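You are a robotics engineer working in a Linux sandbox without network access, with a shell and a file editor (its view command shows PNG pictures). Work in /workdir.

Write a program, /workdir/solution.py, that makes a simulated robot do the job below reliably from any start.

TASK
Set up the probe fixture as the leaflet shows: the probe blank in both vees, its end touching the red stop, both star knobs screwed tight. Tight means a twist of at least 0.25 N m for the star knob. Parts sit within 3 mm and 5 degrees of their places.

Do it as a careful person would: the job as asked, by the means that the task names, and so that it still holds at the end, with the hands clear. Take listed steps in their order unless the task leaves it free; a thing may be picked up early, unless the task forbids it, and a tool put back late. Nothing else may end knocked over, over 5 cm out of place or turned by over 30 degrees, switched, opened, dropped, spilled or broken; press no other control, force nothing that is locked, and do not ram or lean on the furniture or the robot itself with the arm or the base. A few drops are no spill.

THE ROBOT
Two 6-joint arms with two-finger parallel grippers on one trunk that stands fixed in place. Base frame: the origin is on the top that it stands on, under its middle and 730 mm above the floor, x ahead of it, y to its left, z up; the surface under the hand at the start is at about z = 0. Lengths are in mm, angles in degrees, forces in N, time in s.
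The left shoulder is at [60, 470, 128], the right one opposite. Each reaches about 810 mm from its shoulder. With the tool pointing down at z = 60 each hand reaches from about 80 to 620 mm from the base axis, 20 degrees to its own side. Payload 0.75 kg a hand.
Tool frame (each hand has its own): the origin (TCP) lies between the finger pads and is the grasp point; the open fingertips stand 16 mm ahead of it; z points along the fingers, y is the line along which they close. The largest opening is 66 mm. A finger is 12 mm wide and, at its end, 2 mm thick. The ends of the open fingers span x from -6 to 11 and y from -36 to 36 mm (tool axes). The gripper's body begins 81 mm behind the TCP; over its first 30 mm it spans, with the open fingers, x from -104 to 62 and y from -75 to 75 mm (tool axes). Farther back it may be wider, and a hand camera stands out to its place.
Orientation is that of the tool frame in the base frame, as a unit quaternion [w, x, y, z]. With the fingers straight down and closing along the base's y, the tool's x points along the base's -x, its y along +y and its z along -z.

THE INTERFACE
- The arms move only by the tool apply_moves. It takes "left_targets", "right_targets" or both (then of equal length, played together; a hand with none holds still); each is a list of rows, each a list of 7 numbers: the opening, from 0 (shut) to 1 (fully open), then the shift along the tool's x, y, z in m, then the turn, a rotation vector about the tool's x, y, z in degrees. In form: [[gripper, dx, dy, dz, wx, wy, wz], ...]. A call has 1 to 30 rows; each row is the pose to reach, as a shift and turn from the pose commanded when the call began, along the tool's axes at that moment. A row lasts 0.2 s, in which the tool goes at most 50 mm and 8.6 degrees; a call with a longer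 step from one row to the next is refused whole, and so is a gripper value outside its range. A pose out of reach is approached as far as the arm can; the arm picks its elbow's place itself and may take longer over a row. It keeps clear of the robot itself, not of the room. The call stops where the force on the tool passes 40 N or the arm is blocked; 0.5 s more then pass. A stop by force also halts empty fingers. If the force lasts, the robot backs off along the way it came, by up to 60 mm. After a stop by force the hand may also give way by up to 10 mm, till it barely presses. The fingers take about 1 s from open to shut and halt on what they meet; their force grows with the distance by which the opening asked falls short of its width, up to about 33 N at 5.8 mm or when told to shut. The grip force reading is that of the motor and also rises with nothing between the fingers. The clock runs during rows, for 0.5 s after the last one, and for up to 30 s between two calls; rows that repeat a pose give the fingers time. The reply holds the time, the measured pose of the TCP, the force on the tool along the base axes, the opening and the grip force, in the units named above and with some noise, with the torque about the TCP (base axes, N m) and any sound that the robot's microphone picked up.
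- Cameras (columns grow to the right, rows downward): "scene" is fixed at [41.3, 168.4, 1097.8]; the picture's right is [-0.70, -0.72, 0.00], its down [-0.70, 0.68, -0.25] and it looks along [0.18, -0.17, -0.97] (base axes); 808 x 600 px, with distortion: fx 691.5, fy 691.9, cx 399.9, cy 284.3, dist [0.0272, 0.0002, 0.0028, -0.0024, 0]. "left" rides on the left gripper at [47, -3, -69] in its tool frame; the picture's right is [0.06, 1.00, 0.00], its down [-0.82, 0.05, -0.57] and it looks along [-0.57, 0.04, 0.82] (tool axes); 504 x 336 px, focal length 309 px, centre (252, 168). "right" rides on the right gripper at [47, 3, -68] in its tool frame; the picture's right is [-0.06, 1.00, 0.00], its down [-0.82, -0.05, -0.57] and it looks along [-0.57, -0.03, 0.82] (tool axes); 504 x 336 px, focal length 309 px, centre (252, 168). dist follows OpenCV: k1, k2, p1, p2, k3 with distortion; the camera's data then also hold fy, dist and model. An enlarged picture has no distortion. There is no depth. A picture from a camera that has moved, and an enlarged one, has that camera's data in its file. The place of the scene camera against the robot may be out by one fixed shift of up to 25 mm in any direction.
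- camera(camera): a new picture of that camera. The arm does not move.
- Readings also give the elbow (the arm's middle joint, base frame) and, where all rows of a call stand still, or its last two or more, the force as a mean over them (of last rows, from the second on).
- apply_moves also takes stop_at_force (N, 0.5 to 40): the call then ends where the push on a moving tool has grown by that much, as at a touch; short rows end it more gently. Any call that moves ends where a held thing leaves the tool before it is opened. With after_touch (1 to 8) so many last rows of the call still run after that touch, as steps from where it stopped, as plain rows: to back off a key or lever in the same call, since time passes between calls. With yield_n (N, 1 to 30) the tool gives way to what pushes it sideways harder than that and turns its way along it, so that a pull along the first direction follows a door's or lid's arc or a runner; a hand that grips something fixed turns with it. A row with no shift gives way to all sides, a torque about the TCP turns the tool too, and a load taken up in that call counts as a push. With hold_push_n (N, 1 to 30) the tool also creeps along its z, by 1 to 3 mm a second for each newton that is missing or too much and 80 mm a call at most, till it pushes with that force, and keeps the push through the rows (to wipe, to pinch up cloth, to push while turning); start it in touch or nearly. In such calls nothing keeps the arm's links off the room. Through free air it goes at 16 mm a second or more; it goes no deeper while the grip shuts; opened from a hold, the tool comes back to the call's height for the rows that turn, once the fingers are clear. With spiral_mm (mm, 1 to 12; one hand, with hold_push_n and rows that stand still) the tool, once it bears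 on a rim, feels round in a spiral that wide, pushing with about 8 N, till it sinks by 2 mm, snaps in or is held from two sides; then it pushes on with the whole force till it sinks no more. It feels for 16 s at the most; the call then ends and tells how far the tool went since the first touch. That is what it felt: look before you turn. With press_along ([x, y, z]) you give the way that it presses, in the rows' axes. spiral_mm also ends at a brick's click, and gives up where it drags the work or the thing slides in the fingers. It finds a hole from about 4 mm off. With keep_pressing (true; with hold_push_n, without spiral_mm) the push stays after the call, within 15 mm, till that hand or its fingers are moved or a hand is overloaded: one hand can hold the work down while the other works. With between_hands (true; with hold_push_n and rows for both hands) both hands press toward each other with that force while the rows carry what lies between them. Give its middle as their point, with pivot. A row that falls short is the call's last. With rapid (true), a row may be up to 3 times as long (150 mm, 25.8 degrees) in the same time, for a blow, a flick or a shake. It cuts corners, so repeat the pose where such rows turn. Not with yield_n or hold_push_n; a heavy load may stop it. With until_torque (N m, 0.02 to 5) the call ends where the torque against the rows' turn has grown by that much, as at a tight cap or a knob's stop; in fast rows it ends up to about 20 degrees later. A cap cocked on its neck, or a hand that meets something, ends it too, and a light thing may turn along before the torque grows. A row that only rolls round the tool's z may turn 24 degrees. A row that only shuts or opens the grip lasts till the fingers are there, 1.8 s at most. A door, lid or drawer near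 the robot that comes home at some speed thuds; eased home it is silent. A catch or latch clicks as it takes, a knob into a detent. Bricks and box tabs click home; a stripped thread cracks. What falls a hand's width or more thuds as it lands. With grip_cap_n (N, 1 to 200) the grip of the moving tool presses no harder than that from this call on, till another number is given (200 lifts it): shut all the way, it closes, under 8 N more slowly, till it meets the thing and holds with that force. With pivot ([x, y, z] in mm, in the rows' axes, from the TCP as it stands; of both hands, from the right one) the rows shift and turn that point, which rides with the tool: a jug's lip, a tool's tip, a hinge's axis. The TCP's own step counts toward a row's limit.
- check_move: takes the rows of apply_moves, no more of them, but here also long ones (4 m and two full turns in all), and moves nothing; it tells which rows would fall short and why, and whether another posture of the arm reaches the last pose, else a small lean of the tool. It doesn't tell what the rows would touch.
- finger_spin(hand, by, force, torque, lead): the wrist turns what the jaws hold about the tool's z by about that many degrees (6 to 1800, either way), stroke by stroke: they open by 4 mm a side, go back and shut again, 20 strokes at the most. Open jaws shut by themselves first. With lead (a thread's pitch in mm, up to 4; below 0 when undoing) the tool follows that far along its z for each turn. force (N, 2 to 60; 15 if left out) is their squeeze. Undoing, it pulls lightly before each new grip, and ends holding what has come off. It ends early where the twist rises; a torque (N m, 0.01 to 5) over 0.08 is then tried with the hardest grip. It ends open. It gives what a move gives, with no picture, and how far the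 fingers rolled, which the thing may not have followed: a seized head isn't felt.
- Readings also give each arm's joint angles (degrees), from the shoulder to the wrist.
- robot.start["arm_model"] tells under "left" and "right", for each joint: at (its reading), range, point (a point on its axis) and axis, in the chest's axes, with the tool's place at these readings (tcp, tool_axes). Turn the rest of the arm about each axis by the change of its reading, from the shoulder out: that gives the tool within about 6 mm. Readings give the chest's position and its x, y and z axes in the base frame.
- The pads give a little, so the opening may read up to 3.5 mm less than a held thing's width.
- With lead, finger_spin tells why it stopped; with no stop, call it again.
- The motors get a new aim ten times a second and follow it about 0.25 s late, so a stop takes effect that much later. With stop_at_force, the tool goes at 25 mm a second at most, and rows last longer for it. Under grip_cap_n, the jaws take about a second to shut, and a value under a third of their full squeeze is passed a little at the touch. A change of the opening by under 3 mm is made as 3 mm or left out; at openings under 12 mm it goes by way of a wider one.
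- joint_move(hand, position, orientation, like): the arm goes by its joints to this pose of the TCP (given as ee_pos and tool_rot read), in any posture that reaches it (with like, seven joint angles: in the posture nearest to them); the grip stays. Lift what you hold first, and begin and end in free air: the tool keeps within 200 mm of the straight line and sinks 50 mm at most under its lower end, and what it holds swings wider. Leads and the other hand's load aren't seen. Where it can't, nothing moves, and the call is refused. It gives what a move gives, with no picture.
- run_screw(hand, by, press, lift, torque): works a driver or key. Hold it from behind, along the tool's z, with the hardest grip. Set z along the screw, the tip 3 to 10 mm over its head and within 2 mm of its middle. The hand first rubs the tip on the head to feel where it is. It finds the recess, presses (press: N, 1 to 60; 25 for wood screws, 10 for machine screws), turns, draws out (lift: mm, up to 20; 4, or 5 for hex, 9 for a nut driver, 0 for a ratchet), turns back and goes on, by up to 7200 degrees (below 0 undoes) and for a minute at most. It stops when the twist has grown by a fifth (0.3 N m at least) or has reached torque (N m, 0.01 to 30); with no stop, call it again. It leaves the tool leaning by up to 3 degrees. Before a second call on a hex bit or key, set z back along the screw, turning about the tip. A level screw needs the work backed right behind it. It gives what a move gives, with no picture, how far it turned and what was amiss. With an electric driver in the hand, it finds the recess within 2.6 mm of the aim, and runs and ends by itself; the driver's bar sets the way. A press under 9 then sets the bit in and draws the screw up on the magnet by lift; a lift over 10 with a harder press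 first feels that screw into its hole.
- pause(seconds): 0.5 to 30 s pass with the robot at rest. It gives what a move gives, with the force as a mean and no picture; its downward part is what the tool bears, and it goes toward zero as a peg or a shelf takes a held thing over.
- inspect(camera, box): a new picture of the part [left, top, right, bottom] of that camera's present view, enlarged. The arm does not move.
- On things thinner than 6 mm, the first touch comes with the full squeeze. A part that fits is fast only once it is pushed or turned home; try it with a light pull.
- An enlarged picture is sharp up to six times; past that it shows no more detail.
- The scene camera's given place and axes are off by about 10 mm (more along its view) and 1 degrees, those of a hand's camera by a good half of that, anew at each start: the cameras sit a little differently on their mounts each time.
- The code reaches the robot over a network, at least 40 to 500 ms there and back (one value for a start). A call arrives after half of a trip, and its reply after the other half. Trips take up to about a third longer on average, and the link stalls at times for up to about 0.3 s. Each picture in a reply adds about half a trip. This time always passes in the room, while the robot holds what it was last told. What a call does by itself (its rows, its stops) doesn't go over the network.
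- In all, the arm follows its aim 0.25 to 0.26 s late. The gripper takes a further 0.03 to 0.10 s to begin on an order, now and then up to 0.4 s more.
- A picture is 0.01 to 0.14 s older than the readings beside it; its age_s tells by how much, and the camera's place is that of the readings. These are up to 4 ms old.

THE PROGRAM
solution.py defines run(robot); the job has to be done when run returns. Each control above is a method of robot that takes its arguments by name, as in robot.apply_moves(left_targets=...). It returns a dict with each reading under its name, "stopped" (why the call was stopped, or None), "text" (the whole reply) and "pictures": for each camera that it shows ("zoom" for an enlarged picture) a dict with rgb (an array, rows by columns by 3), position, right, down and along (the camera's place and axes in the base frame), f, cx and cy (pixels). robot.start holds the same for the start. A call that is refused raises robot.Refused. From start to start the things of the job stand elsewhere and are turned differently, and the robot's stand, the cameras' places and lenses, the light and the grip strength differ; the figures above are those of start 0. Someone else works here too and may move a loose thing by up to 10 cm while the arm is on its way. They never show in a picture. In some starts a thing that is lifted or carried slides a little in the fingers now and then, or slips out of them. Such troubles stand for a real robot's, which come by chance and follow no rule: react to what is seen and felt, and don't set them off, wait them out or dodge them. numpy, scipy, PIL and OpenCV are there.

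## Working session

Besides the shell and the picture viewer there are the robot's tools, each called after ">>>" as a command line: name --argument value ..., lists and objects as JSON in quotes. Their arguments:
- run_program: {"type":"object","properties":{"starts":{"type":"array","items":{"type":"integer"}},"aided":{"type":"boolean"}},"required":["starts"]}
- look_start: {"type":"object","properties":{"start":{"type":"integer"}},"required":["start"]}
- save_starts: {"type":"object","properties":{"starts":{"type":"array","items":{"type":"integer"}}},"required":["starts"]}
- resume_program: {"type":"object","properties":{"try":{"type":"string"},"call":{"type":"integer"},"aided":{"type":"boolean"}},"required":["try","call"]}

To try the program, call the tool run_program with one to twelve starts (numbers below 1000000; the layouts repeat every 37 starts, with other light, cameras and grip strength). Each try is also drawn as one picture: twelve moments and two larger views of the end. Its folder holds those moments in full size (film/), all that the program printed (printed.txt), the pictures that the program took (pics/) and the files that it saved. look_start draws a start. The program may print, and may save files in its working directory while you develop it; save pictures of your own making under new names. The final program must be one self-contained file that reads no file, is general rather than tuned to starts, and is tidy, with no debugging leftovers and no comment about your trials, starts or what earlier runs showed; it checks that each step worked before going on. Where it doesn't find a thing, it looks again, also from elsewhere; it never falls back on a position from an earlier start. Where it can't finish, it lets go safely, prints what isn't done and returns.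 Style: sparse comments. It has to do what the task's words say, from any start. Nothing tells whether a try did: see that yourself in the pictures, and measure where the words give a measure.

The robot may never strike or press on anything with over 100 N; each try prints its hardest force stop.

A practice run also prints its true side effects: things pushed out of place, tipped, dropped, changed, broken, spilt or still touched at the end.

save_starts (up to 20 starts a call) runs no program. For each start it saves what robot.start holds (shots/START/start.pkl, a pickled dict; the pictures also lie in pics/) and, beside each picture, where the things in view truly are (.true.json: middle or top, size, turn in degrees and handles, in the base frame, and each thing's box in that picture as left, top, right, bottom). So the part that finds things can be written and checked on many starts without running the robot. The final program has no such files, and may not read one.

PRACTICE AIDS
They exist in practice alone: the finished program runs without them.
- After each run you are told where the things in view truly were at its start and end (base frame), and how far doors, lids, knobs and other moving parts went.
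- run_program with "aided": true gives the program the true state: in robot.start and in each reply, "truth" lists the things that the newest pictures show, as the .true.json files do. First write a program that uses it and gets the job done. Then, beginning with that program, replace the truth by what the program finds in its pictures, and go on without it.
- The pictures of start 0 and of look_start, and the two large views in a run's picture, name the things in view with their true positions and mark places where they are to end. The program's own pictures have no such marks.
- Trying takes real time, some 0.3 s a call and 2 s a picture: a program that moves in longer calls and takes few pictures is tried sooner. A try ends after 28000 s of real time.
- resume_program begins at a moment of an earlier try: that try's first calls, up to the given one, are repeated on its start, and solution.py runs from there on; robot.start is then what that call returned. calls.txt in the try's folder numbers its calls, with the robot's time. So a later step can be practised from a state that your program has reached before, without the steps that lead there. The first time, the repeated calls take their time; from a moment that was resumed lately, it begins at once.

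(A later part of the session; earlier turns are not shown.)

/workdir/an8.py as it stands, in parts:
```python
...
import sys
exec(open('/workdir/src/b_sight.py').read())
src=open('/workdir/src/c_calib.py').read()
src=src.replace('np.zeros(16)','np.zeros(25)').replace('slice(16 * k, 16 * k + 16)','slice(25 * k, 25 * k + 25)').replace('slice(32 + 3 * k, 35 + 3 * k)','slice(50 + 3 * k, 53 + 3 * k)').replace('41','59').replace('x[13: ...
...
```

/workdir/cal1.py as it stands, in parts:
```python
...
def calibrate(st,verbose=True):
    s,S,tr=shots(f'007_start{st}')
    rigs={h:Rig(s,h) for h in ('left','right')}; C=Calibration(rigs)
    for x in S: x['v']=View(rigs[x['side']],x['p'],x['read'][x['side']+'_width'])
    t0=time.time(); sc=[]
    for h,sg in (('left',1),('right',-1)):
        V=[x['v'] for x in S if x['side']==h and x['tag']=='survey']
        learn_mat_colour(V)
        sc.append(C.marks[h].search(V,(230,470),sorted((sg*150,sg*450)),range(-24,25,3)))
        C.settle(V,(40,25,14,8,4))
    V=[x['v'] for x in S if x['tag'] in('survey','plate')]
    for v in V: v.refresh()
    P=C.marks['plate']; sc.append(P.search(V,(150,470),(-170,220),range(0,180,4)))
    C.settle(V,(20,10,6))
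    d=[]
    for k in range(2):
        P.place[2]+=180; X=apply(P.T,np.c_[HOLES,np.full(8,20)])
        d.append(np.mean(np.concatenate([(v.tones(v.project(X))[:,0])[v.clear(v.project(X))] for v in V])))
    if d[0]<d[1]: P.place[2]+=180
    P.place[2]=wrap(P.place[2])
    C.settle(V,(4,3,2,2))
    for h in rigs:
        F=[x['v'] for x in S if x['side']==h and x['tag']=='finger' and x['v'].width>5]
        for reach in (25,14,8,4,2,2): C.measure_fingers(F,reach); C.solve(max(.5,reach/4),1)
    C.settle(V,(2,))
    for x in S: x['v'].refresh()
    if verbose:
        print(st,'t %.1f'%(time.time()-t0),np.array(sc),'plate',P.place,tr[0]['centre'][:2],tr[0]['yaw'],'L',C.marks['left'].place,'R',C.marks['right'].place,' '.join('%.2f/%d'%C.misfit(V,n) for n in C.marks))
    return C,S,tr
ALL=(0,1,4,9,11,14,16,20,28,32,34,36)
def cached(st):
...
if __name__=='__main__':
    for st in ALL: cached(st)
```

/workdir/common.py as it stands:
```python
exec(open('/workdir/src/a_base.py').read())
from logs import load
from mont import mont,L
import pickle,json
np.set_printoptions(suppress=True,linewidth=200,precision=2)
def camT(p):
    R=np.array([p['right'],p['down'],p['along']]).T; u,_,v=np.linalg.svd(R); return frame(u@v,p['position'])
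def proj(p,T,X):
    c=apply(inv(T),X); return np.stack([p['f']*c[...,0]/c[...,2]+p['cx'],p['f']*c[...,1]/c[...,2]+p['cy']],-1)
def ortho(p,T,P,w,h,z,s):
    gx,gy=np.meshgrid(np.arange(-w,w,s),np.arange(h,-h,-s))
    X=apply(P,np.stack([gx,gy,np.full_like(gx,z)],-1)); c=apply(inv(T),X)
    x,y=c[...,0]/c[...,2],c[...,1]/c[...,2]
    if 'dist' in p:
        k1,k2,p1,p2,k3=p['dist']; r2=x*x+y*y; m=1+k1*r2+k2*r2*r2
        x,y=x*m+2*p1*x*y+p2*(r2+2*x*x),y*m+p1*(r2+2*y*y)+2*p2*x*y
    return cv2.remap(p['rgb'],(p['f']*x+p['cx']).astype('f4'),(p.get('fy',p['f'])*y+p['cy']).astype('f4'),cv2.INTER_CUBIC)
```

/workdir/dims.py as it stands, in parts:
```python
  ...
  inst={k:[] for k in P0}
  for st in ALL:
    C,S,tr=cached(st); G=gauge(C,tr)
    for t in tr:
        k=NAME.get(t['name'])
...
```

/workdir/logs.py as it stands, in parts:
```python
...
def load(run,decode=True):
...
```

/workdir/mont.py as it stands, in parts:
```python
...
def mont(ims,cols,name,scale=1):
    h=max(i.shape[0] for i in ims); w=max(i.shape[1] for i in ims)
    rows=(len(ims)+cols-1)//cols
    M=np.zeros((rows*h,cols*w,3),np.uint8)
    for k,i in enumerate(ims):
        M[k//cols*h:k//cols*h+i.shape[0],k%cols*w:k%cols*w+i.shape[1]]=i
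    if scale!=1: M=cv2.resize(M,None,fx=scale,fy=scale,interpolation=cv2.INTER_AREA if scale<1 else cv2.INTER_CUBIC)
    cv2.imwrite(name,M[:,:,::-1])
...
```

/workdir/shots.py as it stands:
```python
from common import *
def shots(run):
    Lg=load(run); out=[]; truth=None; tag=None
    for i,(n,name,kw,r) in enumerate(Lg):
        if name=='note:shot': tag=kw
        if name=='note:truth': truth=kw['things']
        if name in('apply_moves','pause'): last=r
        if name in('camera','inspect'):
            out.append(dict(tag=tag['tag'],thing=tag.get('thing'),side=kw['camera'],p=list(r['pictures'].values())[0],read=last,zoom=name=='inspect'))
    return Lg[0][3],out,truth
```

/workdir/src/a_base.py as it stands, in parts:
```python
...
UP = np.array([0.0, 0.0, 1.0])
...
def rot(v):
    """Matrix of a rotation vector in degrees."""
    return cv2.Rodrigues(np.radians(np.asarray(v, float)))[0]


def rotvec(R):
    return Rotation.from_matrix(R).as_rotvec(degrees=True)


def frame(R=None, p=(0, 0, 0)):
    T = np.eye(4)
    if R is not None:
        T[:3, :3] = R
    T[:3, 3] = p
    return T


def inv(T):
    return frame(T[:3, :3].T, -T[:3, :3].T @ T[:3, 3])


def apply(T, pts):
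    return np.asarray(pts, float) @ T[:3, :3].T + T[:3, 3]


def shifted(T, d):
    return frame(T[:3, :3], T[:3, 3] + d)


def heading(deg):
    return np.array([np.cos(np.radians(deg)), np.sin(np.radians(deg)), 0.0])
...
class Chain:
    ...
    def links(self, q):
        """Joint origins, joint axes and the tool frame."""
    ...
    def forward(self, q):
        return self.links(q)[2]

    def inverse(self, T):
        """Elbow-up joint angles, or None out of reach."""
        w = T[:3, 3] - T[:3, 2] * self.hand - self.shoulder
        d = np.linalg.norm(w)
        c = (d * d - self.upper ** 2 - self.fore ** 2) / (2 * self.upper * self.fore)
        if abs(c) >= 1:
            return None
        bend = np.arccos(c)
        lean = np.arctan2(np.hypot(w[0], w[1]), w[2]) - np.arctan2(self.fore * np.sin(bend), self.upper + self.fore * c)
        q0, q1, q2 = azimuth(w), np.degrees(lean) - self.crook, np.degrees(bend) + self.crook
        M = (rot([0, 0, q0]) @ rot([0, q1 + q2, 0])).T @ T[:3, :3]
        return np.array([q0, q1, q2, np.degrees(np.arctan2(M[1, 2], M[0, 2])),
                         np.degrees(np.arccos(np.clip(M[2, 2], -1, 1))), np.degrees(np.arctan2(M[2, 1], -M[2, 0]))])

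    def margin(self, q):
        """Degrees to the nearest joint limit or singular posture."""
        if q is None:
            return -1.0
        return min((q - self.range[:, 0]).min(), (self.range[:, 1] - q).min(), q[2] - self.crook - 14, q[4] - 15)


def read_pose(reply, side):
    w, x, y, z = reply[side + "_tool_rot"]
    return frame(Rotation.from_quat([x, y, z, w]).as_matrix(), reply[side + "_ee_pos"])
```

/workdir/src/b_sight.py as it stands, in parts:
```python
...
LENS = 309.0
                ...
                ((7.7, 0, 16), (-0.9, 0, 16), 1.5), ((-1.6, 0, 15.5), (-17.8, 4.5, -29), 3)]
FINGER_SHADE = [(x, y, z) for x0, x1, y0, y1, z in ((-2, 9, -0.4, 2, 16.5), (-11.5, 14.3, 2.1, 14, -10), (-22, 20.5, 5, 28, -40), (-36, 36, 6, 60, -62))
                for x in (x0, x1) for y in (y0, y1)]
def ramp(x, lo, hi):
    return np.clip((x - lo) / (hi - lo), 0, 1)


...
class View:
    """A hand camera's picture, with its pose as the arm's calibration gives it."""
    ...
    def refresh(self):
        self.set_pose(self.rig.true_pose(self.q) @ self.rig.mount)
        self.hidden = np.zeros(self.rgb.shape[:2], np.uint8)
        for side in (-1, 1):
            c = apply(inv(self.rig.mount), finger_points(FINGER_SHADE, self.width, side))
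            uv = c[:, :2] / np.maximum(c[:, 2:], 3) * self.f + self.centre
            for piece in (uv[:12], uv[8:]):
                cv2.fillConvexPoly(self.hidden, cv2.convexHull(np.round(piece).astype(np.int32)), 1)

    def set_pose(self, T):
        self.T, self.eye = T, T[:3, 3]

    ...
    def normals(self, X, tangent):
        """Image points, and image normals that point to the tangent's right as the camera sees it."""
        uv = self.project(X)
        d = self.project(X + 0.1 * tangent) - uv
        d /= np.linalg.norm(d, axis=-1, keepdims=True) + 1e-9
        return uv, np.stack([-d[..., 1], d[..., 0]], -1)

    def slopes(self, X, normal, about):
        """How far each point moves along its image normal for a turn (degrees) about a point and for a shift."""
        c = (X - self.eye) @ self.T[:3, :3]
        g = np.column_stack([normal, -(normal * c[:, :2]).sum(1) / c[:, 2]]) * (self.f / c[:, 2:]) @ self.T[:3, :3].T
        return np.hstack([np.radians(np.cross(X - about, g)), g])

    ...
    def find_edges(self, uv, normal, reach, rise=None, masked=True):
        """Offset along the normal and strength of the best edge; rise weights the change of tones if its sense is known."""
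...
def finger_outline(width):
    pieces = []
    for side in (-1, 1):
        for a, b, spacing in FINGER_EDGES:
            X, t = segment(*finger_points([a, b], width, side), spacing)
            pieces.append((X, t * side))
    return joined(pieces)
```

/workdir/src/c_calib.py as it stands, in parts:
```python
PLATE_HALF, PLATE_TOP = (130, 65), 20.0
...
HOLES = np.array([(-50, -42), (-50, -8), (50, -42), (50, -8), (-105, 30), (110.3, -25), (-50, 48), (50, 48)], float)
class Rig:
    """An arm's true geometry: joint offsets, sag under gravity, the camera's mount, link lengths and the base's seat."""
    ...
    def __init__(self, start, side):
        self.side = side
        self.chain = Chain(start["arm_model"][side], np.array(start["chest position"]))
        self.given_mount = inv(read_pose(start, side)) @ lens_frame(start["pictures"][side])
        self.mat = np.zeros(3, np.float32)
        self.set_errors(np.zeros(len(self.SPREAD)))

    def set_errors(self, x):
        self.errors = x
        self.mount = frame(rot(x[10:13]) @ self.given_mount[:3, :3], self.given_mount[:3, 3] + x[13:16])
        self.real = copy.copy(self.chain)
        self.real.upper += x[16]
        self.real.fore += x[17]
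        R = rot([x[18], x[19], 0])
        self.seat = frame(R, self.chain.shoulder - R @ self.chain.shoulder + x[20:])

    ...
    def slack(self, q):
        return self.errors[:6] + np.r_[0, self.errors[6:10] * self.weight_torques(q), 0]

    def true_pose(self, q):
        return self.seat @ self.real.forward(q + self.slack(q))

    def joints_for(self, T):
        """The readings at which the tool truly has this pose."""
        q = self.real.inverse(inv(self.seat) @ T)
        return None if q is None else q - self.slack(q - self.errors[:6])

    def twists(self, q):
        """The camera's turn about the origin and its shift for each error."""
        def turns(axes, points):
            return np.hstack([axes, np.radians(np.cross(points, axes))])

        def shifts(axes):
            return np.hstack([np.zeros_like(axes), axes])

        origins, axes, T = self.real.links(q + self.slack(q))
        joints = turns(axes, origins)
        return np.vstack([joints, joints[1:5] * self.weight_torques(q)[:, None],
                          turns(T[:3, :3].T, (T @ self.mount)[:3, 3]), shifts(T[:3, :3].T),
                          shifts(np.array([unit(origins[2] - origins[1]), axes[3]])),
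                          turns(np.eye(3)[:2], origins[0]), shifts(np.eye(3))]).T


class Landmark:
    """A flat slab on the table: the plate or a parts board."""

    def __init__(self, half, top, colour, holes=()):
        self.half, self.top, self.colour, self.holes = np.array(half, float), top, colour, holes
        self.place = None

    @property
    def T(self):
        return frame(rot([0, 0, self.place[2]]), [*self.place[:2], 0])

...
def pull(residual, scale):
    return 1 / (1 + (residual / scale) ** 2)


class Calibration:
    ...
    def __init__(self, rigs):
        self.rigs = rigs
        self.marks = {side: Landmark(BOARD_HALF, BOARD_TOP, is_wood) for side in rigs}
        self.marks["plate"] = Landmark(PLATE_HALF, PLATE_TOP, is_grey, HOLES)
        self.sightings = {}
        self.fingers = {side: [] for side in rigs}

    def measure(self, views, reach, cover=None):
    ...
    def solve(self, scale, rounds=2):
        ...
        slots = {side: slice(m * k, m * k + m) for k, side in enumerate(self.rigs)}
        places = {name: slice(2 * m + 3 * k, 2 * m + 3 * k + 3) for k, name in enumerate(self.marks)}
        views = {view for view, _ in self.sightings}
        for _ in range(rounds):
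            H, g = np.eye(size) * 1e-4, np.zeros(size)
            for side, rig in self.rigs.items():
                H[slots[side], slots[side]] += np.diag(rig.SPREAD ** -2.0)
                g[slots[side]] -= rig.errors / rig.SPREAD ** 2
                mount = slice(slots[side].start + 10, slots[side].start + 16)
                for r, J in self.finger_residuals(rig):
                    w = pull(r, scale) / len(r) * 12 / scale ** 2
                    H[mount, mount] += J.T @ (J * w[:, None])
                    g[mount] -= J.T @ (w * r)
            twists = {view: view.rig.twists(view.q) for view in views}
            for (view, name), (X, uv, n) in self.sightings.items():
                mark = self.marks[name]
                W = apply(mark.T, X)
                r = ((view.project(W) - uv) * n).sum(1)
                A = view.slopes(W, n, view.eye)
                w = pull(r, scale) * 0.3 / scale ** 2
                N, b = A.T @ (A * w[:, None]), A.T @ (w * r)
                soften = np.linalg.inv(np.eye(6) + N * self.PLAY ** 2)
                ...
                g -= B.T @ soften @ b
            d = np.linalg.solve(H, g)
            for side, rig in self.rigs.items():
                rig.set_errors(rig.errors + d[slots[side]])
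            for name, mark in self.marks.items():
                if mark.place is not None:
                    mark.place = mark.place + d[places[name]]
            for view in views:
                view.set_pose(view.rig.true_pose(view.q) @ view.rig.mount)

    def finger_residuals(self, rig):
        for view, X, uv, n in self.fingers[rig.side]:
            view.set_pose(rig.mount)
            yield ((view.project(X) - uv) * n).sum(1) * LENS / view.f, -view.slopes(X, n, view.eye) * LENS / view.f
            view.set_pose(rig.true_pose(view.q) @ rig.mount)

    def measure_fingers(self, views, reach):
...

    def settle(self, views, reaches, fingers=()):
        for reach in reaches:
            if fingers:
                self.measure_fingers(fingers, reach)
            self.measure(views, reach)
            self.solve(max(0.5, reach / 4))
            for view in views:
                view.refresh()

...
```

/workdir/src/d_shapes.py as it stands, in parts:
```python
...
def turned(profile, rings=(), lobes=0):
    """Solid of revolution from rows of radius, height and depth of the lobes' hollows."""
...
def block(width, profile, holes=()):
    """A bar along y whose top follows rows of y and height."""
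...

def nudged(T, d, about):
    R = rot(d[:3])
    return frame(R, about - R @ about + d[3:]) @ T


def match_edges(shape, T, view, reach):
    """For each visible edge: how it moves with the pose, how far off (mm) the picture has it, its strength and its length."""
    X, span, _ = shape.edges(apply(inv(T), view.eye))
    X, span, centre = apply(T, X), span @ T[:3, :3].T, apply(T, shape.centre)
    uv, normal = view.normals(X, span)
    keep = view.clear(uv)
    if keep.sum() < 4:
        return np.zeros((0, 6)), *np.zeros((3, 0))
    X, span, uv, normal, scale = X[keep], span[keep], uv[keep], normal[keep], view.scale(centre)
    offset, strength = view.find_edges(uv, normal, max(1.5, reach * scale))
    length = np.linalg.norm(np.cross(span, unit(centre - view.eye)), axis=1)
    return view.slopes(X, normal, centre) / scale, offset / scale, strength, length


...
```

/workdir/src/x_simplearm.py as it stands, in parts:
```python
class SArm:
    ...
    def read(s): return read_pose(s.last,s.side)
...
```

```bash
cd /workdir; python3 - <<'E'
s=open('/workdir/src/c_calib.py').read()
a=s.index('    def finger_residuals(self, rig):'); b=s.index('    def settle(self')
s=s[:a]+s[b:]
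s=s.replace('''    def settle(self, views, reaches, fingers=()):
        for reach in reaches:
            if fingers:
                self.measure_fingers(fingers, reach)
''','''    def settle(self, views, reaches):
        for reach in reaches:
''')
a=s.index('                mount = slice(slots[side].start + 10'); b=s.index('            twists = {view')
s=s[:a]+s[b:]
s=s.replace("        self.fingers = {side: [] for side in rigs}\n","")
s=s.replace("view.set_pose(view.rig.true_pose(view.q) @ view.rig.mount)","view.set_pose(view.rig.camera_pose(view.q))")
s=s.replace('''        self.mat = np.zeros(3, np.float32)
        self.set_errors''','''        self.mat = np.zeros(3, np.float32)
        self.fingers_seen = False
        self.set_errors''')
s=s.replace('''        self.mount = frame(rot(x[10:13]) @ self.given_mount[:3, :3], self.given_mount[:3, 3] + x[13:16])
''','''        self.bracket = frame(rot(x[10:13]) @ self.given_mount[:3, :3], self.given_mount[:3, 3] + x[13:16])
        if not self.fingers_seen:
            self.mount = self.bracket
''')
s=s.replace('''    def true_pose(self, q):
        return self.seat @ self.real.forward(q + self.slack(q))
''','''    def camera_pose(self, q):
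        return self.seat @ self.real.forward(q + self.slack(q)) @ self.bracket

    def true_pose(self, q):
        return self.camera_pose(q) @ inv(self.mount)
''')
s=s.replace("self.real.inverse(inv(self.seat) @ T)","self.real.inverse(inv(self.seat) @ T @ self.mount @ inv(self.bracket))")
s=s.replace("(T @ self.mount)[:3, 3]","(T @ self.bracket)[:3, 3]")
s=s.replace('''

class Landmark:''','''
    def locate_fingers(self, views):
        """Finds the camera's place against the fingers; returns the misfit in pixels."""
        prior, moved = np.diag(np.array([0.25, 0.25, 1, 1.2, 1.2, 1.5]) ** -2), np.zeros(6)
        self.mount, self.fingers_seen = self.bracket, True
        for reach in (25, 16, 10, 6, 4, 2, 2):
            H, g, misfit = prior.copy(), -prior @ moved, []
            for view in views:
                view.set_pose(self.mount)
                X, t = finger_outline(view.width)
                uv, n = view.normals(X, t)
                zoom, noise = view.f / LENS, max(0.4, reach / 5)
                offset, strength = view.find_edges(uv, n, reach * zoom, np.tile([1.0, 0, 0], (len(X), 1)), masked=False)
                good = (strength > 0.25) & (uv > 3).all(1) & (uv < np.array(view.rgb.shape[1::-1]) - 4).all(1)
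                J, r = -view.slopes(X[good], n[good], view.eye) / zoom, offset[good] / zoom
                w = pull(r, noise) * 0.1 / noise ** 2
                H, g = H + J.T @ (J * w[:, None]), g + J.T @ (w * r)
                misfit += np.abs(r).tolist()
            d = np.linalg.solve(H, g)
            self.mount, moved = nudged(self.mount, d, self.mount[:3, 3]), moved + d
        for view in views:
            view.refresh()
        return np.median(misfit) if len(misfit) > 30 * len(views) else np.inf


class Landmark:''')
open('/workdir/src/c_calib.py','w').write(s)
s=open('/workdir/src/b_sight.py').read()
s=s.replace("self.set_pose(self.rig.true_pose(self.q) @ self.rig.mount)","self.set_pose(self.rig.camera_pose(self.q))")
s=s.replace("(-22, 20.5, 5, 28, -40), (-36, 36, 6, 60, -62)","(-22, 20.5, 5, 28, -40), (-36, 38, 6, 64, -62)")
open('/workdir/src/b_sight.py','w').write(s)
s=open('/workdir/cal1.py').read()
a=s.index("    for h in rigs:\n        F="); b=s.index("    for x in S: x['v'].refresh()")
s=s[:a]+'''    C.settle(V+[x['v'] for x in S if x['tag']=='close' and not x['zoom']],(3,2,2))
'''+s[b:]
s=s.replace("    return C,S,tr\nif __name__","""    for h in rigs: rigs[h].fm=rigs[h].locate_fingers([x['v'] for x in S if x['side']==h and x['tag']=='finger' and x['v'].width>5])
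    for x in S: x['v'].refresh()
    return C,S,tr
if __name__""")
s=s.replace("for st in ALL: cached(st)","""for st in ALL:
        C,S,tr=cached(st)
        for r in C.rigs.values(): D=r.bracket@inv(r.mount); print('   %.2f'%r.fm,rotvec(D[:3,:3]),apply(D,[3,0,16])-[3,0,16])""")
open('/workdir/cal1.py','w').write(s)
E
rm tmp/cal*.pkl; export OMP_NUM_THREADS=1; python3 cal1.py | grep '^   '; python3 dims.py; python3 dims2.py
```

```text
   0.18 [0.02 0.27 0.01] [-0.59 -0.81 -0.11]
   0.15 [-0.15  0.23 -0.34] [-0.2   0.64 -0.86]
   0.14 [0.04 0.2  0.02] [-1.66 -0.08  0.59]
   0.15 [-0.08  0.18  0.29] [ 0.26  0.13 -1.35]
   0.13 [-0.04  0.13 -0.17] [-1.23  0.04  0.75]
   0.13 [-0.21  0.17  0.31] [ 0.28  0.18 -0.82]
   0.24 [-0.07  0.22  0.66] [-0.72  0.85  0.59]
   0.16 [-0.16  0.14 -0.09] [ 0.14  0.04 -1.69]
   0.15 [ 0.18  0.1  -0.27] [-0.3  -0.9  -0.72]
   0.17 [-0.02  0.04 -0.15] [-0.22  0.33 -0.15]
   0.13 [0.05 0.17 0.17] [-1.07 -0.21  0.03]
   0.17 [-0.08  0.08 -0.1 ] [ 0.32  0.07 -1.46]
   0.15 [ 0.18  0.1  -0.05] [-0.07  0.59 -0.06]
   0.10 [0.04 0.11 0.15] [-0.09 -0.8  -0.6 ]
   0.15 [0.04 0.16 0.3 ] [1.11 0.2  0.6 ]
   0.12 [-0.24  0.1   0.34] [-0.54  0.34 -0.85]
   0.17 [0.11 0.24 0.36] [-0.82 -1.24 -0.11]
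   0.13 [-0.08  0.15 -0.62] [ 0.35  0.36 -0.52]
   0.18 [0.1  0.23 0.12] [-0.99 -0.39 -0.25]
   0.26 [-0.13  0.21  0.17] [ 0.26  0.48 -1.  ]
   0.15 [ 0.07  0.16 -0.01] [0.03 0.52 0.83]
   0.10 [-0.05  0.11 -0.4 ] [-0.32 -0.48 -0.4 ]
   0.13 [0.14 0.11 0.01] [ 0.58 -0.92  0.04]
   0.27 [-0.13  0.2   0.09] [-0.48  0.05 -2.12]
{'pin': 16, 'post': 18, 'stop': 11, 'setter': 11, 'washer': 14, 'vee': 14, 'strap': 14, 'knob': 10}
pin [ 3.92  0.74 29.86] +- [0.01 0.02 0.08] z [ 8.9  8.1  9.3  8.7  8.6  8.7  8.6  8.4  8.4  8.6  8.1  8.7 -1.4  8.5]
post [12.24 35.2   2.92  0.82  7.87 43.33] +- [0.06 0.05 0.01 0.03 0.01 0.06] z [ 9.   8.8  8.6 -0.9  8.8  9.1  8.3  9.3  7.8  8.6  9.1  8.   8.3 -0.6]
stop [12.03  0.88  1.11  9.91 43.81] +- [0.06 0.05 0.02 0.01 0.06] z [ 9.2  9.1 -0.6  8.6  8.6  9.1  8.6]
setter [11.92 26.73  6.82 27.03 12.02 34.36] +- [0.1  0.09 0.02 0.11 0.01 0.09] z [9.8 9.5 9.6 9.4 0.5 0.3 9.6 8.8 0.1]
washer [10.77  4.64] +- [0.01 0.02] z [16.9 16.5 16.3 16.  16.6 16.5 16.1 16.8 16.7 16.  16.9 16.  16.5 16.5]
vee [ 3.44  3.56 16.98  5.08 28.15 26.04] +- [0.01 0.07 0.02 0.01 0.01 0.01] z [8.9 9.1 8.8 8.7 9.  8.8 9.  8.6 8.7 8.6 8.9 8.8 9.  8.4]
strap [-23.42   4.44   3.89   4.35  35.46   3.84  21.71  44.83] +- [0.27 0.07 0.03 0.02 0.04 0.02 0.01 0.02] z [8.8 8.6 8.5 7.6 8.4 8.4 8.1 8.2 8.9 7.7 8.3 8.2 8.3 0.1]
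knob [ 8.92 10.85 15.99 22.33 19.85  2.16 14.88  6.59  4.77] +- [0.04 0.07 0.08 0.05 0.02 0.03 0.03 0.02 0.02] z [9.2 9.  0.1 8.9 9.  9.3 9.6 8.8]
```

```bash
cd /workdir; df -h /workdir | tail -1
python3 - <<'E'
from shots import *
s,S,tr=shots('007_start1')
p=S[3]['p']; print({k:v for k,v in p.items() if k!='rgb'})
import glob
ims=[]
for st in (0,5,11,24,28,30):
    ims.append(L(glob.glob(f'shots/{st}/pics/*scene.png')[0]))
mont(ims,3,'tmp/m.png',.8)
for f in glob.glob('shots/*/pics/*.true.json'):
    for t in json.load(open(f))['things']:
        if 'leaflet' in t['name'] or 'board' in t['name']: print(f[:9],t)
E
```

```text
/dev/vda        252G  2.5G   79G   4% /
{'position': array([226.1,  57.2, 281.1]), 'right': array([-0.06,  1.  ,  0.01]), 'down': array([0.91, 0.05, 0.42]), 'along': array([ 0.42,  0.04, -0.91]), 'f': 308.9, 'cx': 252.0, 'cy': 168.0, 'age_s': 0.075}
shots/13/ {'name': 'clamp board', 'centre': [315.0, -255.0, 12.0], 'size': [250.0, 260.0, 23.0], 'yaw': -90.0, 'tilt': 0, 'foot_top_z': [0.0, 23.0], 'box': [385, 56, 606, 255]}
shots/13/ {'name': 'clamp board', 'centre': [315.0, -255.0, 12.0], 'size': [250.0, 260.0, 23.0], 'yaw': -90.0, 'tilt': 0, 'foot_top_z': [0.0, 23.0], 'box': [158, 0, 429, 129]}
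shots/13/ {'name': 'clamp board', 'centre': [315.0, -255.0, 12.0], 'size': [250.0, 260.0, 23.0], 'yaw': -90.0, 'tilt': 0, 'foot_top_z': [0.0, 23.0], 'box': [0, 0, 88, 112]}
shots/19/ {'name': 'clamp board', 'centre': [365.0, -242.0, 12.0], 'size': [250.0, 260.0, 23.0], 'yaw': -93.0, 'tilt': 0, 'foot_top_z': [0.0, 23.0], 'box': [337, 355, 748, 549]}
shots/19/ {'name': 'probe fixture leaflet', 'centre': [616.0, 7.0, 133.0], 'size': [420.0, 193.0, 265.0], 'yaw': -90.0, 'tilt': 0, 'foot_top_z': [0.0, 265.0], 'box': [439, 87, 776, 386]}
shots/19/ {'name': 'clamp board', 'centre': [365.0, -242.0, 12.0], 'size': [250.0, 260.0, 23.0], 'yaw': -93.0, 'tilt': 0, 'foot_top_z': [0.0, 23.0], 'box': [165, 0, 476, 97]}
shots/19/ {'name': 'probe fixture leaflet', 'centre': [616.0, 7.0, 133.0], 'size': [420.0, 193.0, 265.0], 'yaw': -90.0, 'tilt': 0, 'foot_top_z': [0.0, 265.0], 'box': [329, 111, 504, 336]}
shots/19/ {'name': 'clamp board', 'centre': [365.0, -242.0, 12.0], 'size': [250.0, 260.0, 23.0], 'yaw': -93.0, 'tilt': 0, 'foot_top_z': [0.0, 23.0], 'box': [0, 0, 69, 118]}
shots/19/ {'name': 'probe fixture leaflet', 'centre': [616.0, 7.0, 133.0], 'size': [420.0, 193.0, 265.0], 'yaw': -90.0, 'tilt': 0, 'foot_top_z': [0.0, 265.0], 'box': [0, 185, 426, 336]}
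```

View /workdir/tmp/m.png

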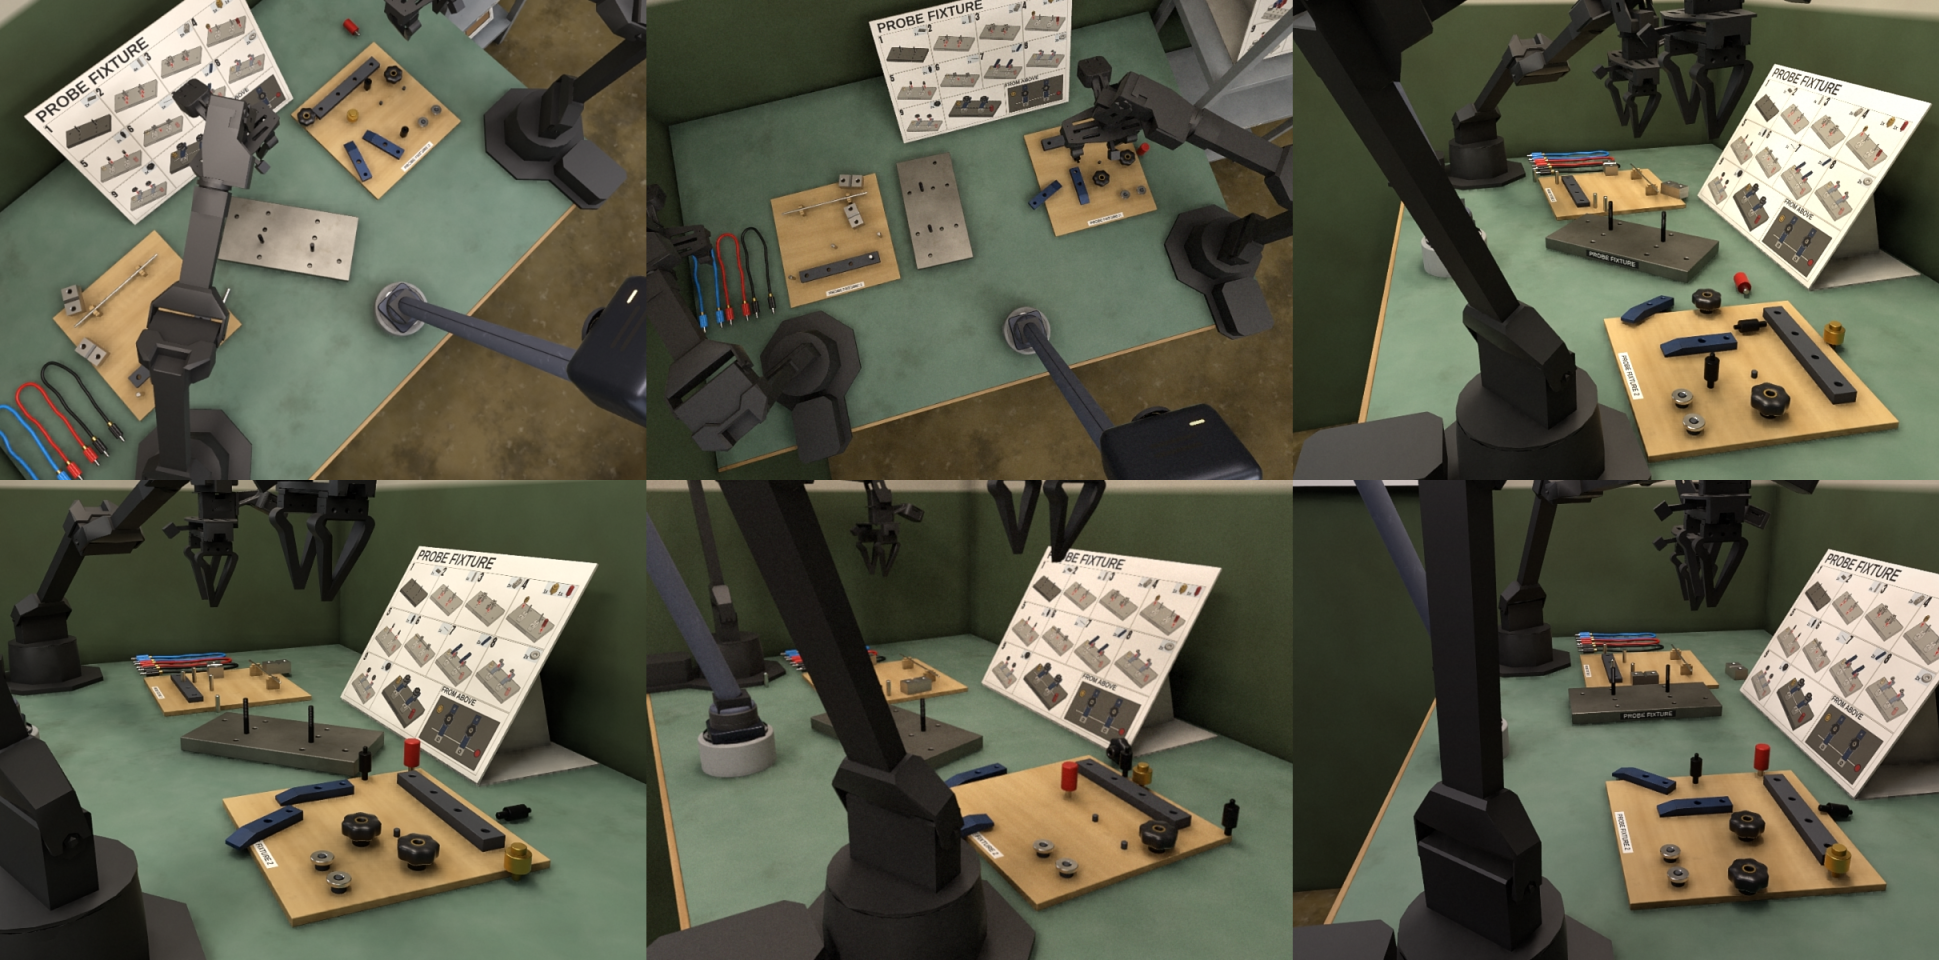

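```bash
cd /workdir; python3 - <<'E'
s=open('/workdir/src/a_base.py').read()
a=s.index('    def inverse(self, T):'); b=s.index('def read_pose')
s=s[:a]+'''    def inverse(self, T):
        """Elbow-up joint angles of one pose or many; out of reach the arm is stretched."""
        w = T[..., :3, 3] - T[..., :3, 2] * self.hand - self.shoulder
        c = np.clip(((w * w).sum(-1) - self.upper ** 2 - self.fore ** 2) / (2 * self.upper * self.fore), -1, 1)
        waist, bend = np.arctan2(w[..., 1], w[..., 0]), np.arccos(c)
        lean = np.arctan2(np.hypot(w[..., 0], w[..., 1]), w[..., 2]) - np.arctan2(self.fore * np.sin(bend), self.upper + self.fore * c)
        cw, sw, cp, sp = np.cos(waist), np.sin(waist), np.cos(lean + bend), np.sin(lean + bend)
        M = np.stack([cp * cw, cp * sw, -sp, -sw, cw, 0 * cw, sp * cw, sp * sw, cp], -1).reshape(*np.shape(c), 3, 3) @ T[..., :3, :3]
        q = np.stack([waist, lean, bend, np.arctan2(M[..., 1, 2], M[..., 0, 2]), np.arccos(np.clip(M[..., 2, 2], -1, 1)),
                      np.arctan2(M[..., 2, 1], -M[..., 2, 0])], -1)
        return np.degrees(q) + [0, -self.crook, self.crook, 0, 0, 0]

    def margin(self, q):
        """Degrees to the nearest joint limit or singular posture."""
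        limits = np.minimum(q - self.range[:, 0], self.range[:, 1] - q).min(-1)
        return np.minimum.reduce([limits, q[..., 2] - self.crook - 14, q[..., 4] - 12, 100 - np.abs(q[..., 3])])

    def overhang(self, q):
        """How far the upper arm swings out sideways behind the shoulder."""
        back = -self.upper * np.sin(np.radians(q[..., 1]))
        return -back * np.sin(np.radians(q[..., 0])) * np.sign(self.shoulder[1])


'''+s[b:]
s=s.replace('''def apply(T, pts):''','''def nudged(T, d, about):
    """A pose turned about a point by d[:3] and shifted by d[3:]."""
    R = rot(d[:3])
    return frame(R, about - R @ about + d[3:]) @ T


def apply(T, pts):''')
s=s.replace('''def shifted(T, d):
    return frame(T[:3, :3], T[:3, 3] + d)
''','''def shifted(T, d):
    T = np.array(T)
    T[..., :3, 3] += d
    return T
''')
open('/workdir/src/a_base.py','w').write(s)
s=open('/workdir/src/d_shapes.py').read()
a=s.index('def nudged('); b=s.index('def match_edges')
s=s[:a]+s[b:]
open('/workdir/src/d_shapes.py','w').write(s)
s=open('/workdir/src/c_calib.py').read()
s=s.replace('''    def joints_for(self, T):
        """The readings at which the tool truly has this pose."""
        q = self.real.inverse(inv(self.seat) @ T @ self.mount @ inv(self.bracket))
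        return None if q is None else q - self.slack(q - self.errors[:6])
''','''    def rough_joints(self, T):
        return self.real.inverse(inv(self.seat) @ T @ self.mount @ inv(self.bracket)) - self.errors[:6]

    def joints_for(self, T):
        """The readings at which the tool truly has this pose."""
        q = self.rough_joints(T)
        return q + self.errors[:6] - self.slack(q)
''')
open('/workdir/src/c_calib.py','w').write(s)
E
cat > src/e_arm.py <<'E'


FULL_WIDTH = 66.0
FINGERTIP = np.array([3.4, 0.0, 16.0])


class Blocked(Exception):
    """A move in free air was stopped."""


class Arm:
    """One arm, steered in true poses; its commands lead the joints by their friction."""

    BAND = np.array([0.22, 0.7, 0.5, 0.45, 0.35, 0.22])
    CLOSE_ENOUGH = np.array([0.02, 0.04, 0.04, 0.35, 0.3, 0.25])

    def __init__(self, robot, side):
        self.robot, self.side = robot, side
        self.rig = Rig(robot.start, side)
        self.chain = self.rig.chain
        self.grip, self.droop, self.way = 1.0, np.zeros(6), np.zeros(6)
        self.take(robot.start)
        self.aim = self.q

    def take(self, reply):
        self.reply = reply
        self.q = self.chain.inverse(read_pose(reply, self.side))
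        self.width = reply[self.side + "_width"]

    @property
    def pose(self):
        return self.rig.true_pose(self.q)

    def send(self, aims, **options):
        """Plays joint vectors as rows; returns why the robot stopped, if it did."""
        for k in range(0, len(aims), 30):
            back, rows = inv(self.chain.forward(self.aim)), []
            for q in aims[k:k + 30]:
                D = back @ self.chain.forward(q)
                rows.append([self.grip, *(D[:3, 3] / 1000).tolist(), *rotvec(D[:3, :3]).tolist()])
            self.take(self.robot.apply_moves(**{self.side + "_targets": rows}, **options))
            if self.reply["stopped"]:
                self.aim, self.way = self.q, np.zeros(6)
                return self.reply["stopped"]
            self.aim = q

    def steps(self, a, b, pace):
        """Rows from one joint vector to another, at most pace millimetres each."""
        n = 1
        while True:
            rows = np.linspace(a, b, n + 1)
            poses = [self.chain.forward(q) for q in rows]
            moves = [inv(A) @ B for A, B in zip(poses, poses[1:])]
            over = max(max(np.linalg.norm(D[:3, 3]) / pace, np.linalg.norm(rotvec(D[:3, :3])) / 8.3) for D in moves)
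            if over <= 1:
                return list(rows[1:])
            n = max(n + 1, int(n * over))

    def lead(self, q, last, share=1.0):
        """The command that brings the joints from last to q."""
        way = np.sign(q - last)
        return q - self.droop + way * self.BAND * np.where(way == self.way, 1, share)

    def learn(self, before):
        moved = np.abs(self.q - before) > [0.04, 0.1, 0.1, 0.2, 0.2, 0.2]
        self.way = np.where(moved, np.sign(self.q - before), self.way)
        lag = self.q - self.aim
        self.droop = np.where(moved, lag + self.way * self.BAND, np.clip(self.droop, lag - self.BAND, lag + self.BAND))

    def follow(self, path, pace=45.0, rest=1):
        """Moves through joint vectors in free air."""
        rows, last = [self.aim], self.q
        for q in path:
            rows += self.steps(rows[-1], self.lead(q, last), pace)
            before, last = last, q
        stopped = self.send(rows[1:] + rows[-1:] * rest)
        if stopped:
            raise Blocked(stopped)
        self.learn(before)

    def straight(self, T, start=None):
        start = self.pose if start is None else start
        d, turn = T[:3, 3] - start[:3, 3], rotvec(T[:3, :3] @ start[:3, :3].T)
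        n = int(np.linalg.norm(d) / 25) + 1
        return [self.rig.joints_for(frame(rot(turn * k / n) @ start[:3, :3], start[:3, 3] + d * k / n)) for k in range(1, n + 1)]

    def slide(self, T, pace=25.0, rest=1):
        self.follow(self.straight(T), pace, rest)

    def wanted_joints(self, T, point):
        """Joints that put a point of the tool where T has it, leaving alone those that are close enough."""
        q = self.rig.joints_for(T)
        idle = np.abs(q - self.q) < self.CLOSE_ENOUGH
        q[3:] = np.where(idle, self.q, q)[3:]
        origins, axes, _ = self.chain.links(q)
        J = np.radians(np.cross(axes[:3], apply(T, point) - origins[:3])).T
        q[:3] += np.linalg.solve(J.T @ J + 0.01 * np.eye(3), J.T @ (apply(T, point) - apply(self.rig.true_pose(q), point)))
        return q, np.abs(q - self.q) < self.CLOSE_ENOUGH

    def correct(self, T, point=FINGERTIP, pace=8.0):
        """One step of feedback toward a pose."""
        q, idle = self.wanted_joints(T, point)
        before = self.q
        rows = self.steps(self.aim, np.where(idle, self.aim, self.lead(q, self.q, 0.8)), pace)
        stopped = self.send(rows + rows[-1:])
        if stopped:
            raise Blocked(stopped)
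        self.learn(before)

    def error(self, T, point=FINGERTIP):
        return apply(self.pose, point) - apply(T, point)

    def settle(self, T, point=FINGERTIP, across=0.3, height=0.8, tries=7):
        for _ in range(tries):
            d = self.error(T, point)
            if np.hypot(*d[:2]) < across and abs(d[2]) < height and np.linalg.norm(rotvec(self.pose[:3, :3].T @ T[:3, :3])) < 0.8:
                return True
            self.correct(T, point)
        return False

    def open_to(self, width, **options):
        self.grip = float(np.clip(width / FULL_WIDTH, 0, 1))
        self.send([self.aim] * 2, **options)

    def look(self, point=None, span=60.0):
        """A picture, enlarged about a point to that many millimetres of height if one is given."""
        if point is None:
            return View(self.rig, self.robot.camera(camera=self.side)["pictures"][self.side], self.width)
        c = apply(inv(self.rig.camera_pose(self.q)), point)
        half = np.clip(span / 2 * LENS / c[2], 28, 168) * np.array([1.5, 1])
        middle = np.clip(c[:2] / c[2] * LENS + [252, 168], half, [504, 336] - half)
        box = np.round([*(middle - half), *(middle + half)]).astype(int).tolist()
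        return View(self.rig, self.robot.inspect(camera=self.side, box=box)["pictures"]["zoom"], self.width)
E
cat > src/f_world.py <<'E'


def spun(count):
    return [frame(rot([0, 0, 360 * k / count])) for k in range(count)]


def flipped(length):
    return frame(rot([0, 180, 0]), [0, 0, length])


def on_plate(x, y, z, R=None):
    return frame(R, [x, y, PLATE_TOP + z])


class Kind:
    """A kind of part: its shape, its seats on the plate and the ways to hold it.

    Holds are rows of: point between the pads, closing axis' turn about z, width, leans, depths behind the fingertips.
    Entry is the height over its seat at which its point meets its mate.
    """

    def __init__(self, name, side, shape, likenesses, seats, entry, holds, point=(0, 0, 0), round_=True):
        self.name, self.side, self.shape, self.seats, self.entry = name, side, shape, seats, entry
        self.likenesses, self.point, self.round = np.array(likenesses), np.array(point, float), round_
        rows = [(frame(rot([0, 0, turn]), at) @ frame(rot([0, 180 - lean, 0])) @ frame(p=[0, 0, depth] - FINGERTIP), width, 0.25 * k)
                for at, turn, width, leans, depths in holds for lean in leans for k, depth in enumerate(depths)]
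        self.grasps, self.widths, self.flaws = (np.array(column) for column in zip(*rows))


def both_ways(*angles):
    return sorted({sign * a for a in angles for sign in (-1, 1)})


SLIGHT = both_ways(0, 10, 20, 30, 40)
ANY = both_ways(0, 10, 20, 30, 40, 45, 50, 60, 75, 90, 105, 120, 130, 135, 140, 150, 165, 180)
SPIGOT = [(3.2, 0), (4, 0.8), (4, 12)]
STUDS, STUD_TOP, CLAMP_HEIGHT = [(-50, 16), (50, 16)], 54.0, 23.3
STUD = turned([(4, 0), (4, STUD_TOP - 1), (3, STUD_TOP)])

PIN = Kind("dowel pin", "left", turned([(3.2, 0), (3.95, 0.8), (3.95, 29.2), (3.2, 30)]),
           spun(24) + [flipped(30) @ T for T in spun(24)], [on_plate(x, y, -14) for x, y in HOLES[:4]], 14,
           [((0, 0, 23), 0, 8, both_ways(0, 10, 20, 30, 40, 45, 50), (4, 2.5, 1))])
VEE = Kind("vee block", "left", block(28.1, [(-26, 22), (-3.45, 22), (0, 18.5), (3.45, 22), (26, 22)], [(-17, 5.05), (17, 5.05)]),
           spun(2), [on_plate(x, -25, 0) for x in (-50, 50)], 16,
           [((0, 0, 13), 90, 28, SLIGHT, (5, 2)), ((0, 0, 13), -90, 28, SLIGHT, (5, 2)), ((0, 0, 13), 0, 52, SLIGHT, (5, 2))], round_=False)
SETTER = Kind("height setter", "right", turned([*SPIGOT, (12, 12), (12, 26.7), (6.9, 26.7), (6.9, 34.4)]),
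              spun(24), [on_plate(*HOLES[4], -12)], 12, [((0, 0, 21), 0, 24, ANY, (4, 2))])
STOP = Kind("end stop", "right", turned([*SPIGOT, (9.95, 12), (9.95, 42.9), (8.8, 44)]),
            spun(24), [on_plate(*HOLES[5], -12)], 12, [((0, 0, 30), 0, 20, ANY, (6, 4, 2))])
POST = Kind("heel post", "right", turned([*SPIGOT, (7.9, 12), (7.9, 35.3), (2.95, 35.3), (2.95, 42.5), (2.2, 43.3)]),
            spun(24), [on_plate(x, y, -12) for x, y in HOLES[6:]], 12, [((0, 0, 25), 0, 16, ANY, (6, 4, 2))])
BLANK = Kind("probe blank", "left", turned([(2, 0), (2, 199)]), spun(24) + [flipped(199) @ T for T in spun(24)],
             [on_plate(HOLES[5][0] - 10 - 199, -25, 21.3, rot([0, 90, 0]))], 3,
             [((0, 0, 99.5), 0, 4, both_ways(70, 80, 90, 100, 110), (4,))], (0, 0, 99.5))
STRAP = Kind("strap clamp", "right", block(21.8, [(-44.9, 4.4), (-23, 11), (44.9, 11)], [(4, 4.4), (35.7, 3.8)]),
             spun(1), [on_plate(x, y - 4, CLAMP_HEIGHT) for x, y in STUDS], STUD_TOP - CLAMP_HEIGHT,
             [((0, 4, 6), turn, 22, SLIGHT, (3, 1)) for turn in (-90, 90)], (0, 4, 0), round_=False)
WASHER = Kind("washer", "right", turned([(10.8, 0), (10.8, 4)], [(4.6, 4)]), spun(24) + [flipped(4) @ T for T in spun(24)],
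              [on_plate(x, y, CLAMP_HEIGHT + 11) for x, y in STUDS], STUD_TOP - CLAMP_HEIGHT - 11,
              [((0, 0, 2), 0, 22, SLIGHT, (3, 1))])
KNOB = Kind("star knob", "right", turned([(8.9, 0), (8.9, 10.9), (14.9, 10.9, 1.1), (19.9, 16, 2.2), (19.9, 22.3, 2.2), (14.9, 25, 1.1)],
                                         [(6.6, 25), (4.7, 25)], 7),
            spun(7), [on_plate(x, y, CLAMP_HEIGHT + 15) for x, y in STUDS], STUD_TOP - CLAMP_HEIGHT - 15,
            [((0, 0, 19), turn, 39, ANY, (6, 3)) for turn in (0, 180)])
STEPS = [PIN, VEE, SETTER, STOP, POST, BLANK, STRAP, WASHER, KNOB]


class Part:
    def __init__(self, kind, T, level=False):
        self.kind, self.T, self.level = kind, T, level
        self.seat, self.views = None, []

    @property
    def centre(self):
        return apply(self.T, self.kind.shape.centre)


def slab(x, y, length, width, height):
    return block(length, [(-width / 2, height), (width / 2, height)]), frame(p=[x, y, 0])


FURNISHINGS = {
    "left": [slab(-70, 0, 26, 180, 17), slab(80, -55, 26, 9, 33), slab(80, 55, 26, 9, 33)],
    "right": [slab(90, 0, 26, 180, 23), slab(14.5, -30, 7, 7, 17), slab(5, -89, 7, 7, 17), slab(-78, -60, 12, 12, 17), slab(-78, -100, 12, 12, 17)],
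    "plate": [(STUD, on_plate(x, y, 0)) for x, y in STUDS]}


class Terrain:
    """Heights of all that stands on the table, on a grid."""

    CELL, CORNER, SIZE = 2.0, np.array([-160.0, -700.0]), (480, 700)

    def __init__(self):
        self.height = np.zeros(self.SIZE, np.float32)
        self.grown = {}

    def cells(self, X):
        ij = np.clip(((X[..., :2] - self.CORNER) / self.CELL).astype(int), 0, np.array(self.SIZE) - 1)
        return ij[..., 0], ij[..., 1]

    @classmethod
    def grid(cls):
        xy = (np.indices(cls.SIZE).transpose(1, 2, 0) + 0.5) * cls.CELL + cls.CORNER
        return np.concatenate([xy, np.zeros((*cls.SIZE, 1))], -1)

    def add(self, shape, T):
        X = apply(T, shape.skin)
        for d in ((-0.7, -0.7, 0), (-0.7, 0.7, 0), (0.7, -0.7, 0), (0.7, 0.7, 0)):
            np.maximum.at(self.height, self.cells(X + d), X[:, 2])

    def under(self, X, margin=0):
        """The greatest height within a margin round each point."""
        if margin not in self.grown:
            size = 2 * round(margin / self.CELL) + 1
            self.grown[margin] = cv2.dilate(self.height, cv2.getStructuringElement(cv2.MORPH_ELLIPSE, (size, size)))
        return self.grown[margin][self.cells(X)]

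    def hides(self, eye, X):
        way = (eye - X) / np.linalg.norm(eye - X, axis=1, keepdims=True)
        P = X + np.arange(3, 80, 3)[:, None, None] * way
        return (P[..., 2] < self.under(P, 2) - 0.5).any(0)


FINGER_HULL = np.array([(x0 + (x1 - x0) * u, y, z)
                        for x0, x1, y0, y1, z in ((-1.6, 8.4, 0, 1.6, 16), (-3, 9.2, 0.4, 3.4, 12), (-5.2, 10.4, 1, 6, 6), (-8, 12, 1.8, 9.6, -2),
                                                  (-11.7, 14, 2.8, 14, -12), (-16, 16.4, 4, 19.5, -24), (-22, 20, 5, 27, -40), (-32, 32, 6, 42, -60))
                        for u in np.linspace(0, 1, 5) for y in (y0, (y0 + y1) / 2, y1)])
BODY_HULL = np.array([(x, y, -81) for x in np.linspace(-104, 62, 9) for y in np.linspace(-75, 75, 8)]
                     + [(x, y, -125) for x in (-104, -20, 66) for y in (-75, 0, 75)]
                     + [(x, y, z) for x, z in ((34, -72), (60, -60)) for y in (-22, 0, 22)]
                     + [(x, y, -220) for x in (-55, 55) for y in (-55, 55)])
WALL_ROOM = 68.0


def posture_cost(arm, poses):
    """How awkward each pose is for the arm; infinite where it cannot be taken."""
    q = arm.rig.rough_joints(poses)
    margin, overhang = arm.chain.margin(q), arm.chain.overhang(q)
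    tilt = np.degrees(np.arccos(np.clip(-poses[..., 2, 2], -1, 1)))
    cost = (tilt / 30) ** 2 + 3 * ramp(margin, 16, 3) ** 2 + ramp(overhang, 40, WALL_ROOM) + (q[..., 5] / 400) ** 2
    return np.where((margin > 3) & (overhang < WALL_ROOM) & (tilt < 58), cost, np.inf)


def crowding_cost(terrain, poses, openings):
    """How near the gripper comes to other things; infinite where it would touch them."""
    R, p = poses[:, :3, :3].transpose(0, 2, 1), poses[:, None, :3, 3]
    half = FINGER_HULL + openings[:, None, None] * [0, 0.5, 0]
    F, B = np.concatenate([half, half * [1, -1, 1]], 1) @ R + p, BODY_HULL @ R + p
    tight, near, loose = ((F[..., 2] - terrain.under(F, margin)).min(1) for margin in (0, 2, 6))
    body = (B[..., 2] - terrain.under(B, 14)).min(1)
    cost = 0.6 * ramp(tight, 2.5, 0.5) + 2.5 * (near < 0.3) + 0.6 * (loose < 0.3) + 1.5 * ramp(body, 15, 3)
    return np.where((tight > 0.3) & (body > 3) & (np.abs(B[..., 1]).max(1) < 600), cost, np.inf)


def retreat(poses):
    """The way up that keeps the open fingers beside the part."""
    y = poses[..., :3, 1]
    way = UP - y * y[..., 2:]
    return way / (np.linalg.norm(way, axis=-1, keepdims=True) + 1e-9)


def grasp_costs(arm, terrain, kind, T, spare, rise):
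    """Cost of each grasp (rows) on each likeness (columns) of a part at T, with fingers opened by spare."""
    poses = (T @ kind.likenesses)[None] @ kind.grasps[:, None]
    cost = posture_cost(arm, poses) + 0.5 * posture_cost(arm, shifted(poses, UP * rise))
    cost += 2 * (poses[..., 2, 1] / 0.5) ** 2
    i, j = np.nonzero(np.isfinite(cost))
    openings = np.minimum(kind.widths[i] + spare, FULL_WIDTH)
    for k in range(0, len(i), 200):
        some = slice(k, k + 200)
        at = poses[i[some], j[some]]
        cost[i[some], j[some]] += np.maximum(crowding_cost(terrain, at, openings[some]),
                                             crowding_cost(terrain, shifted(at, 12 * retreat(at)), openings[some]))
    return cost
E
```

```text
(no output)
```

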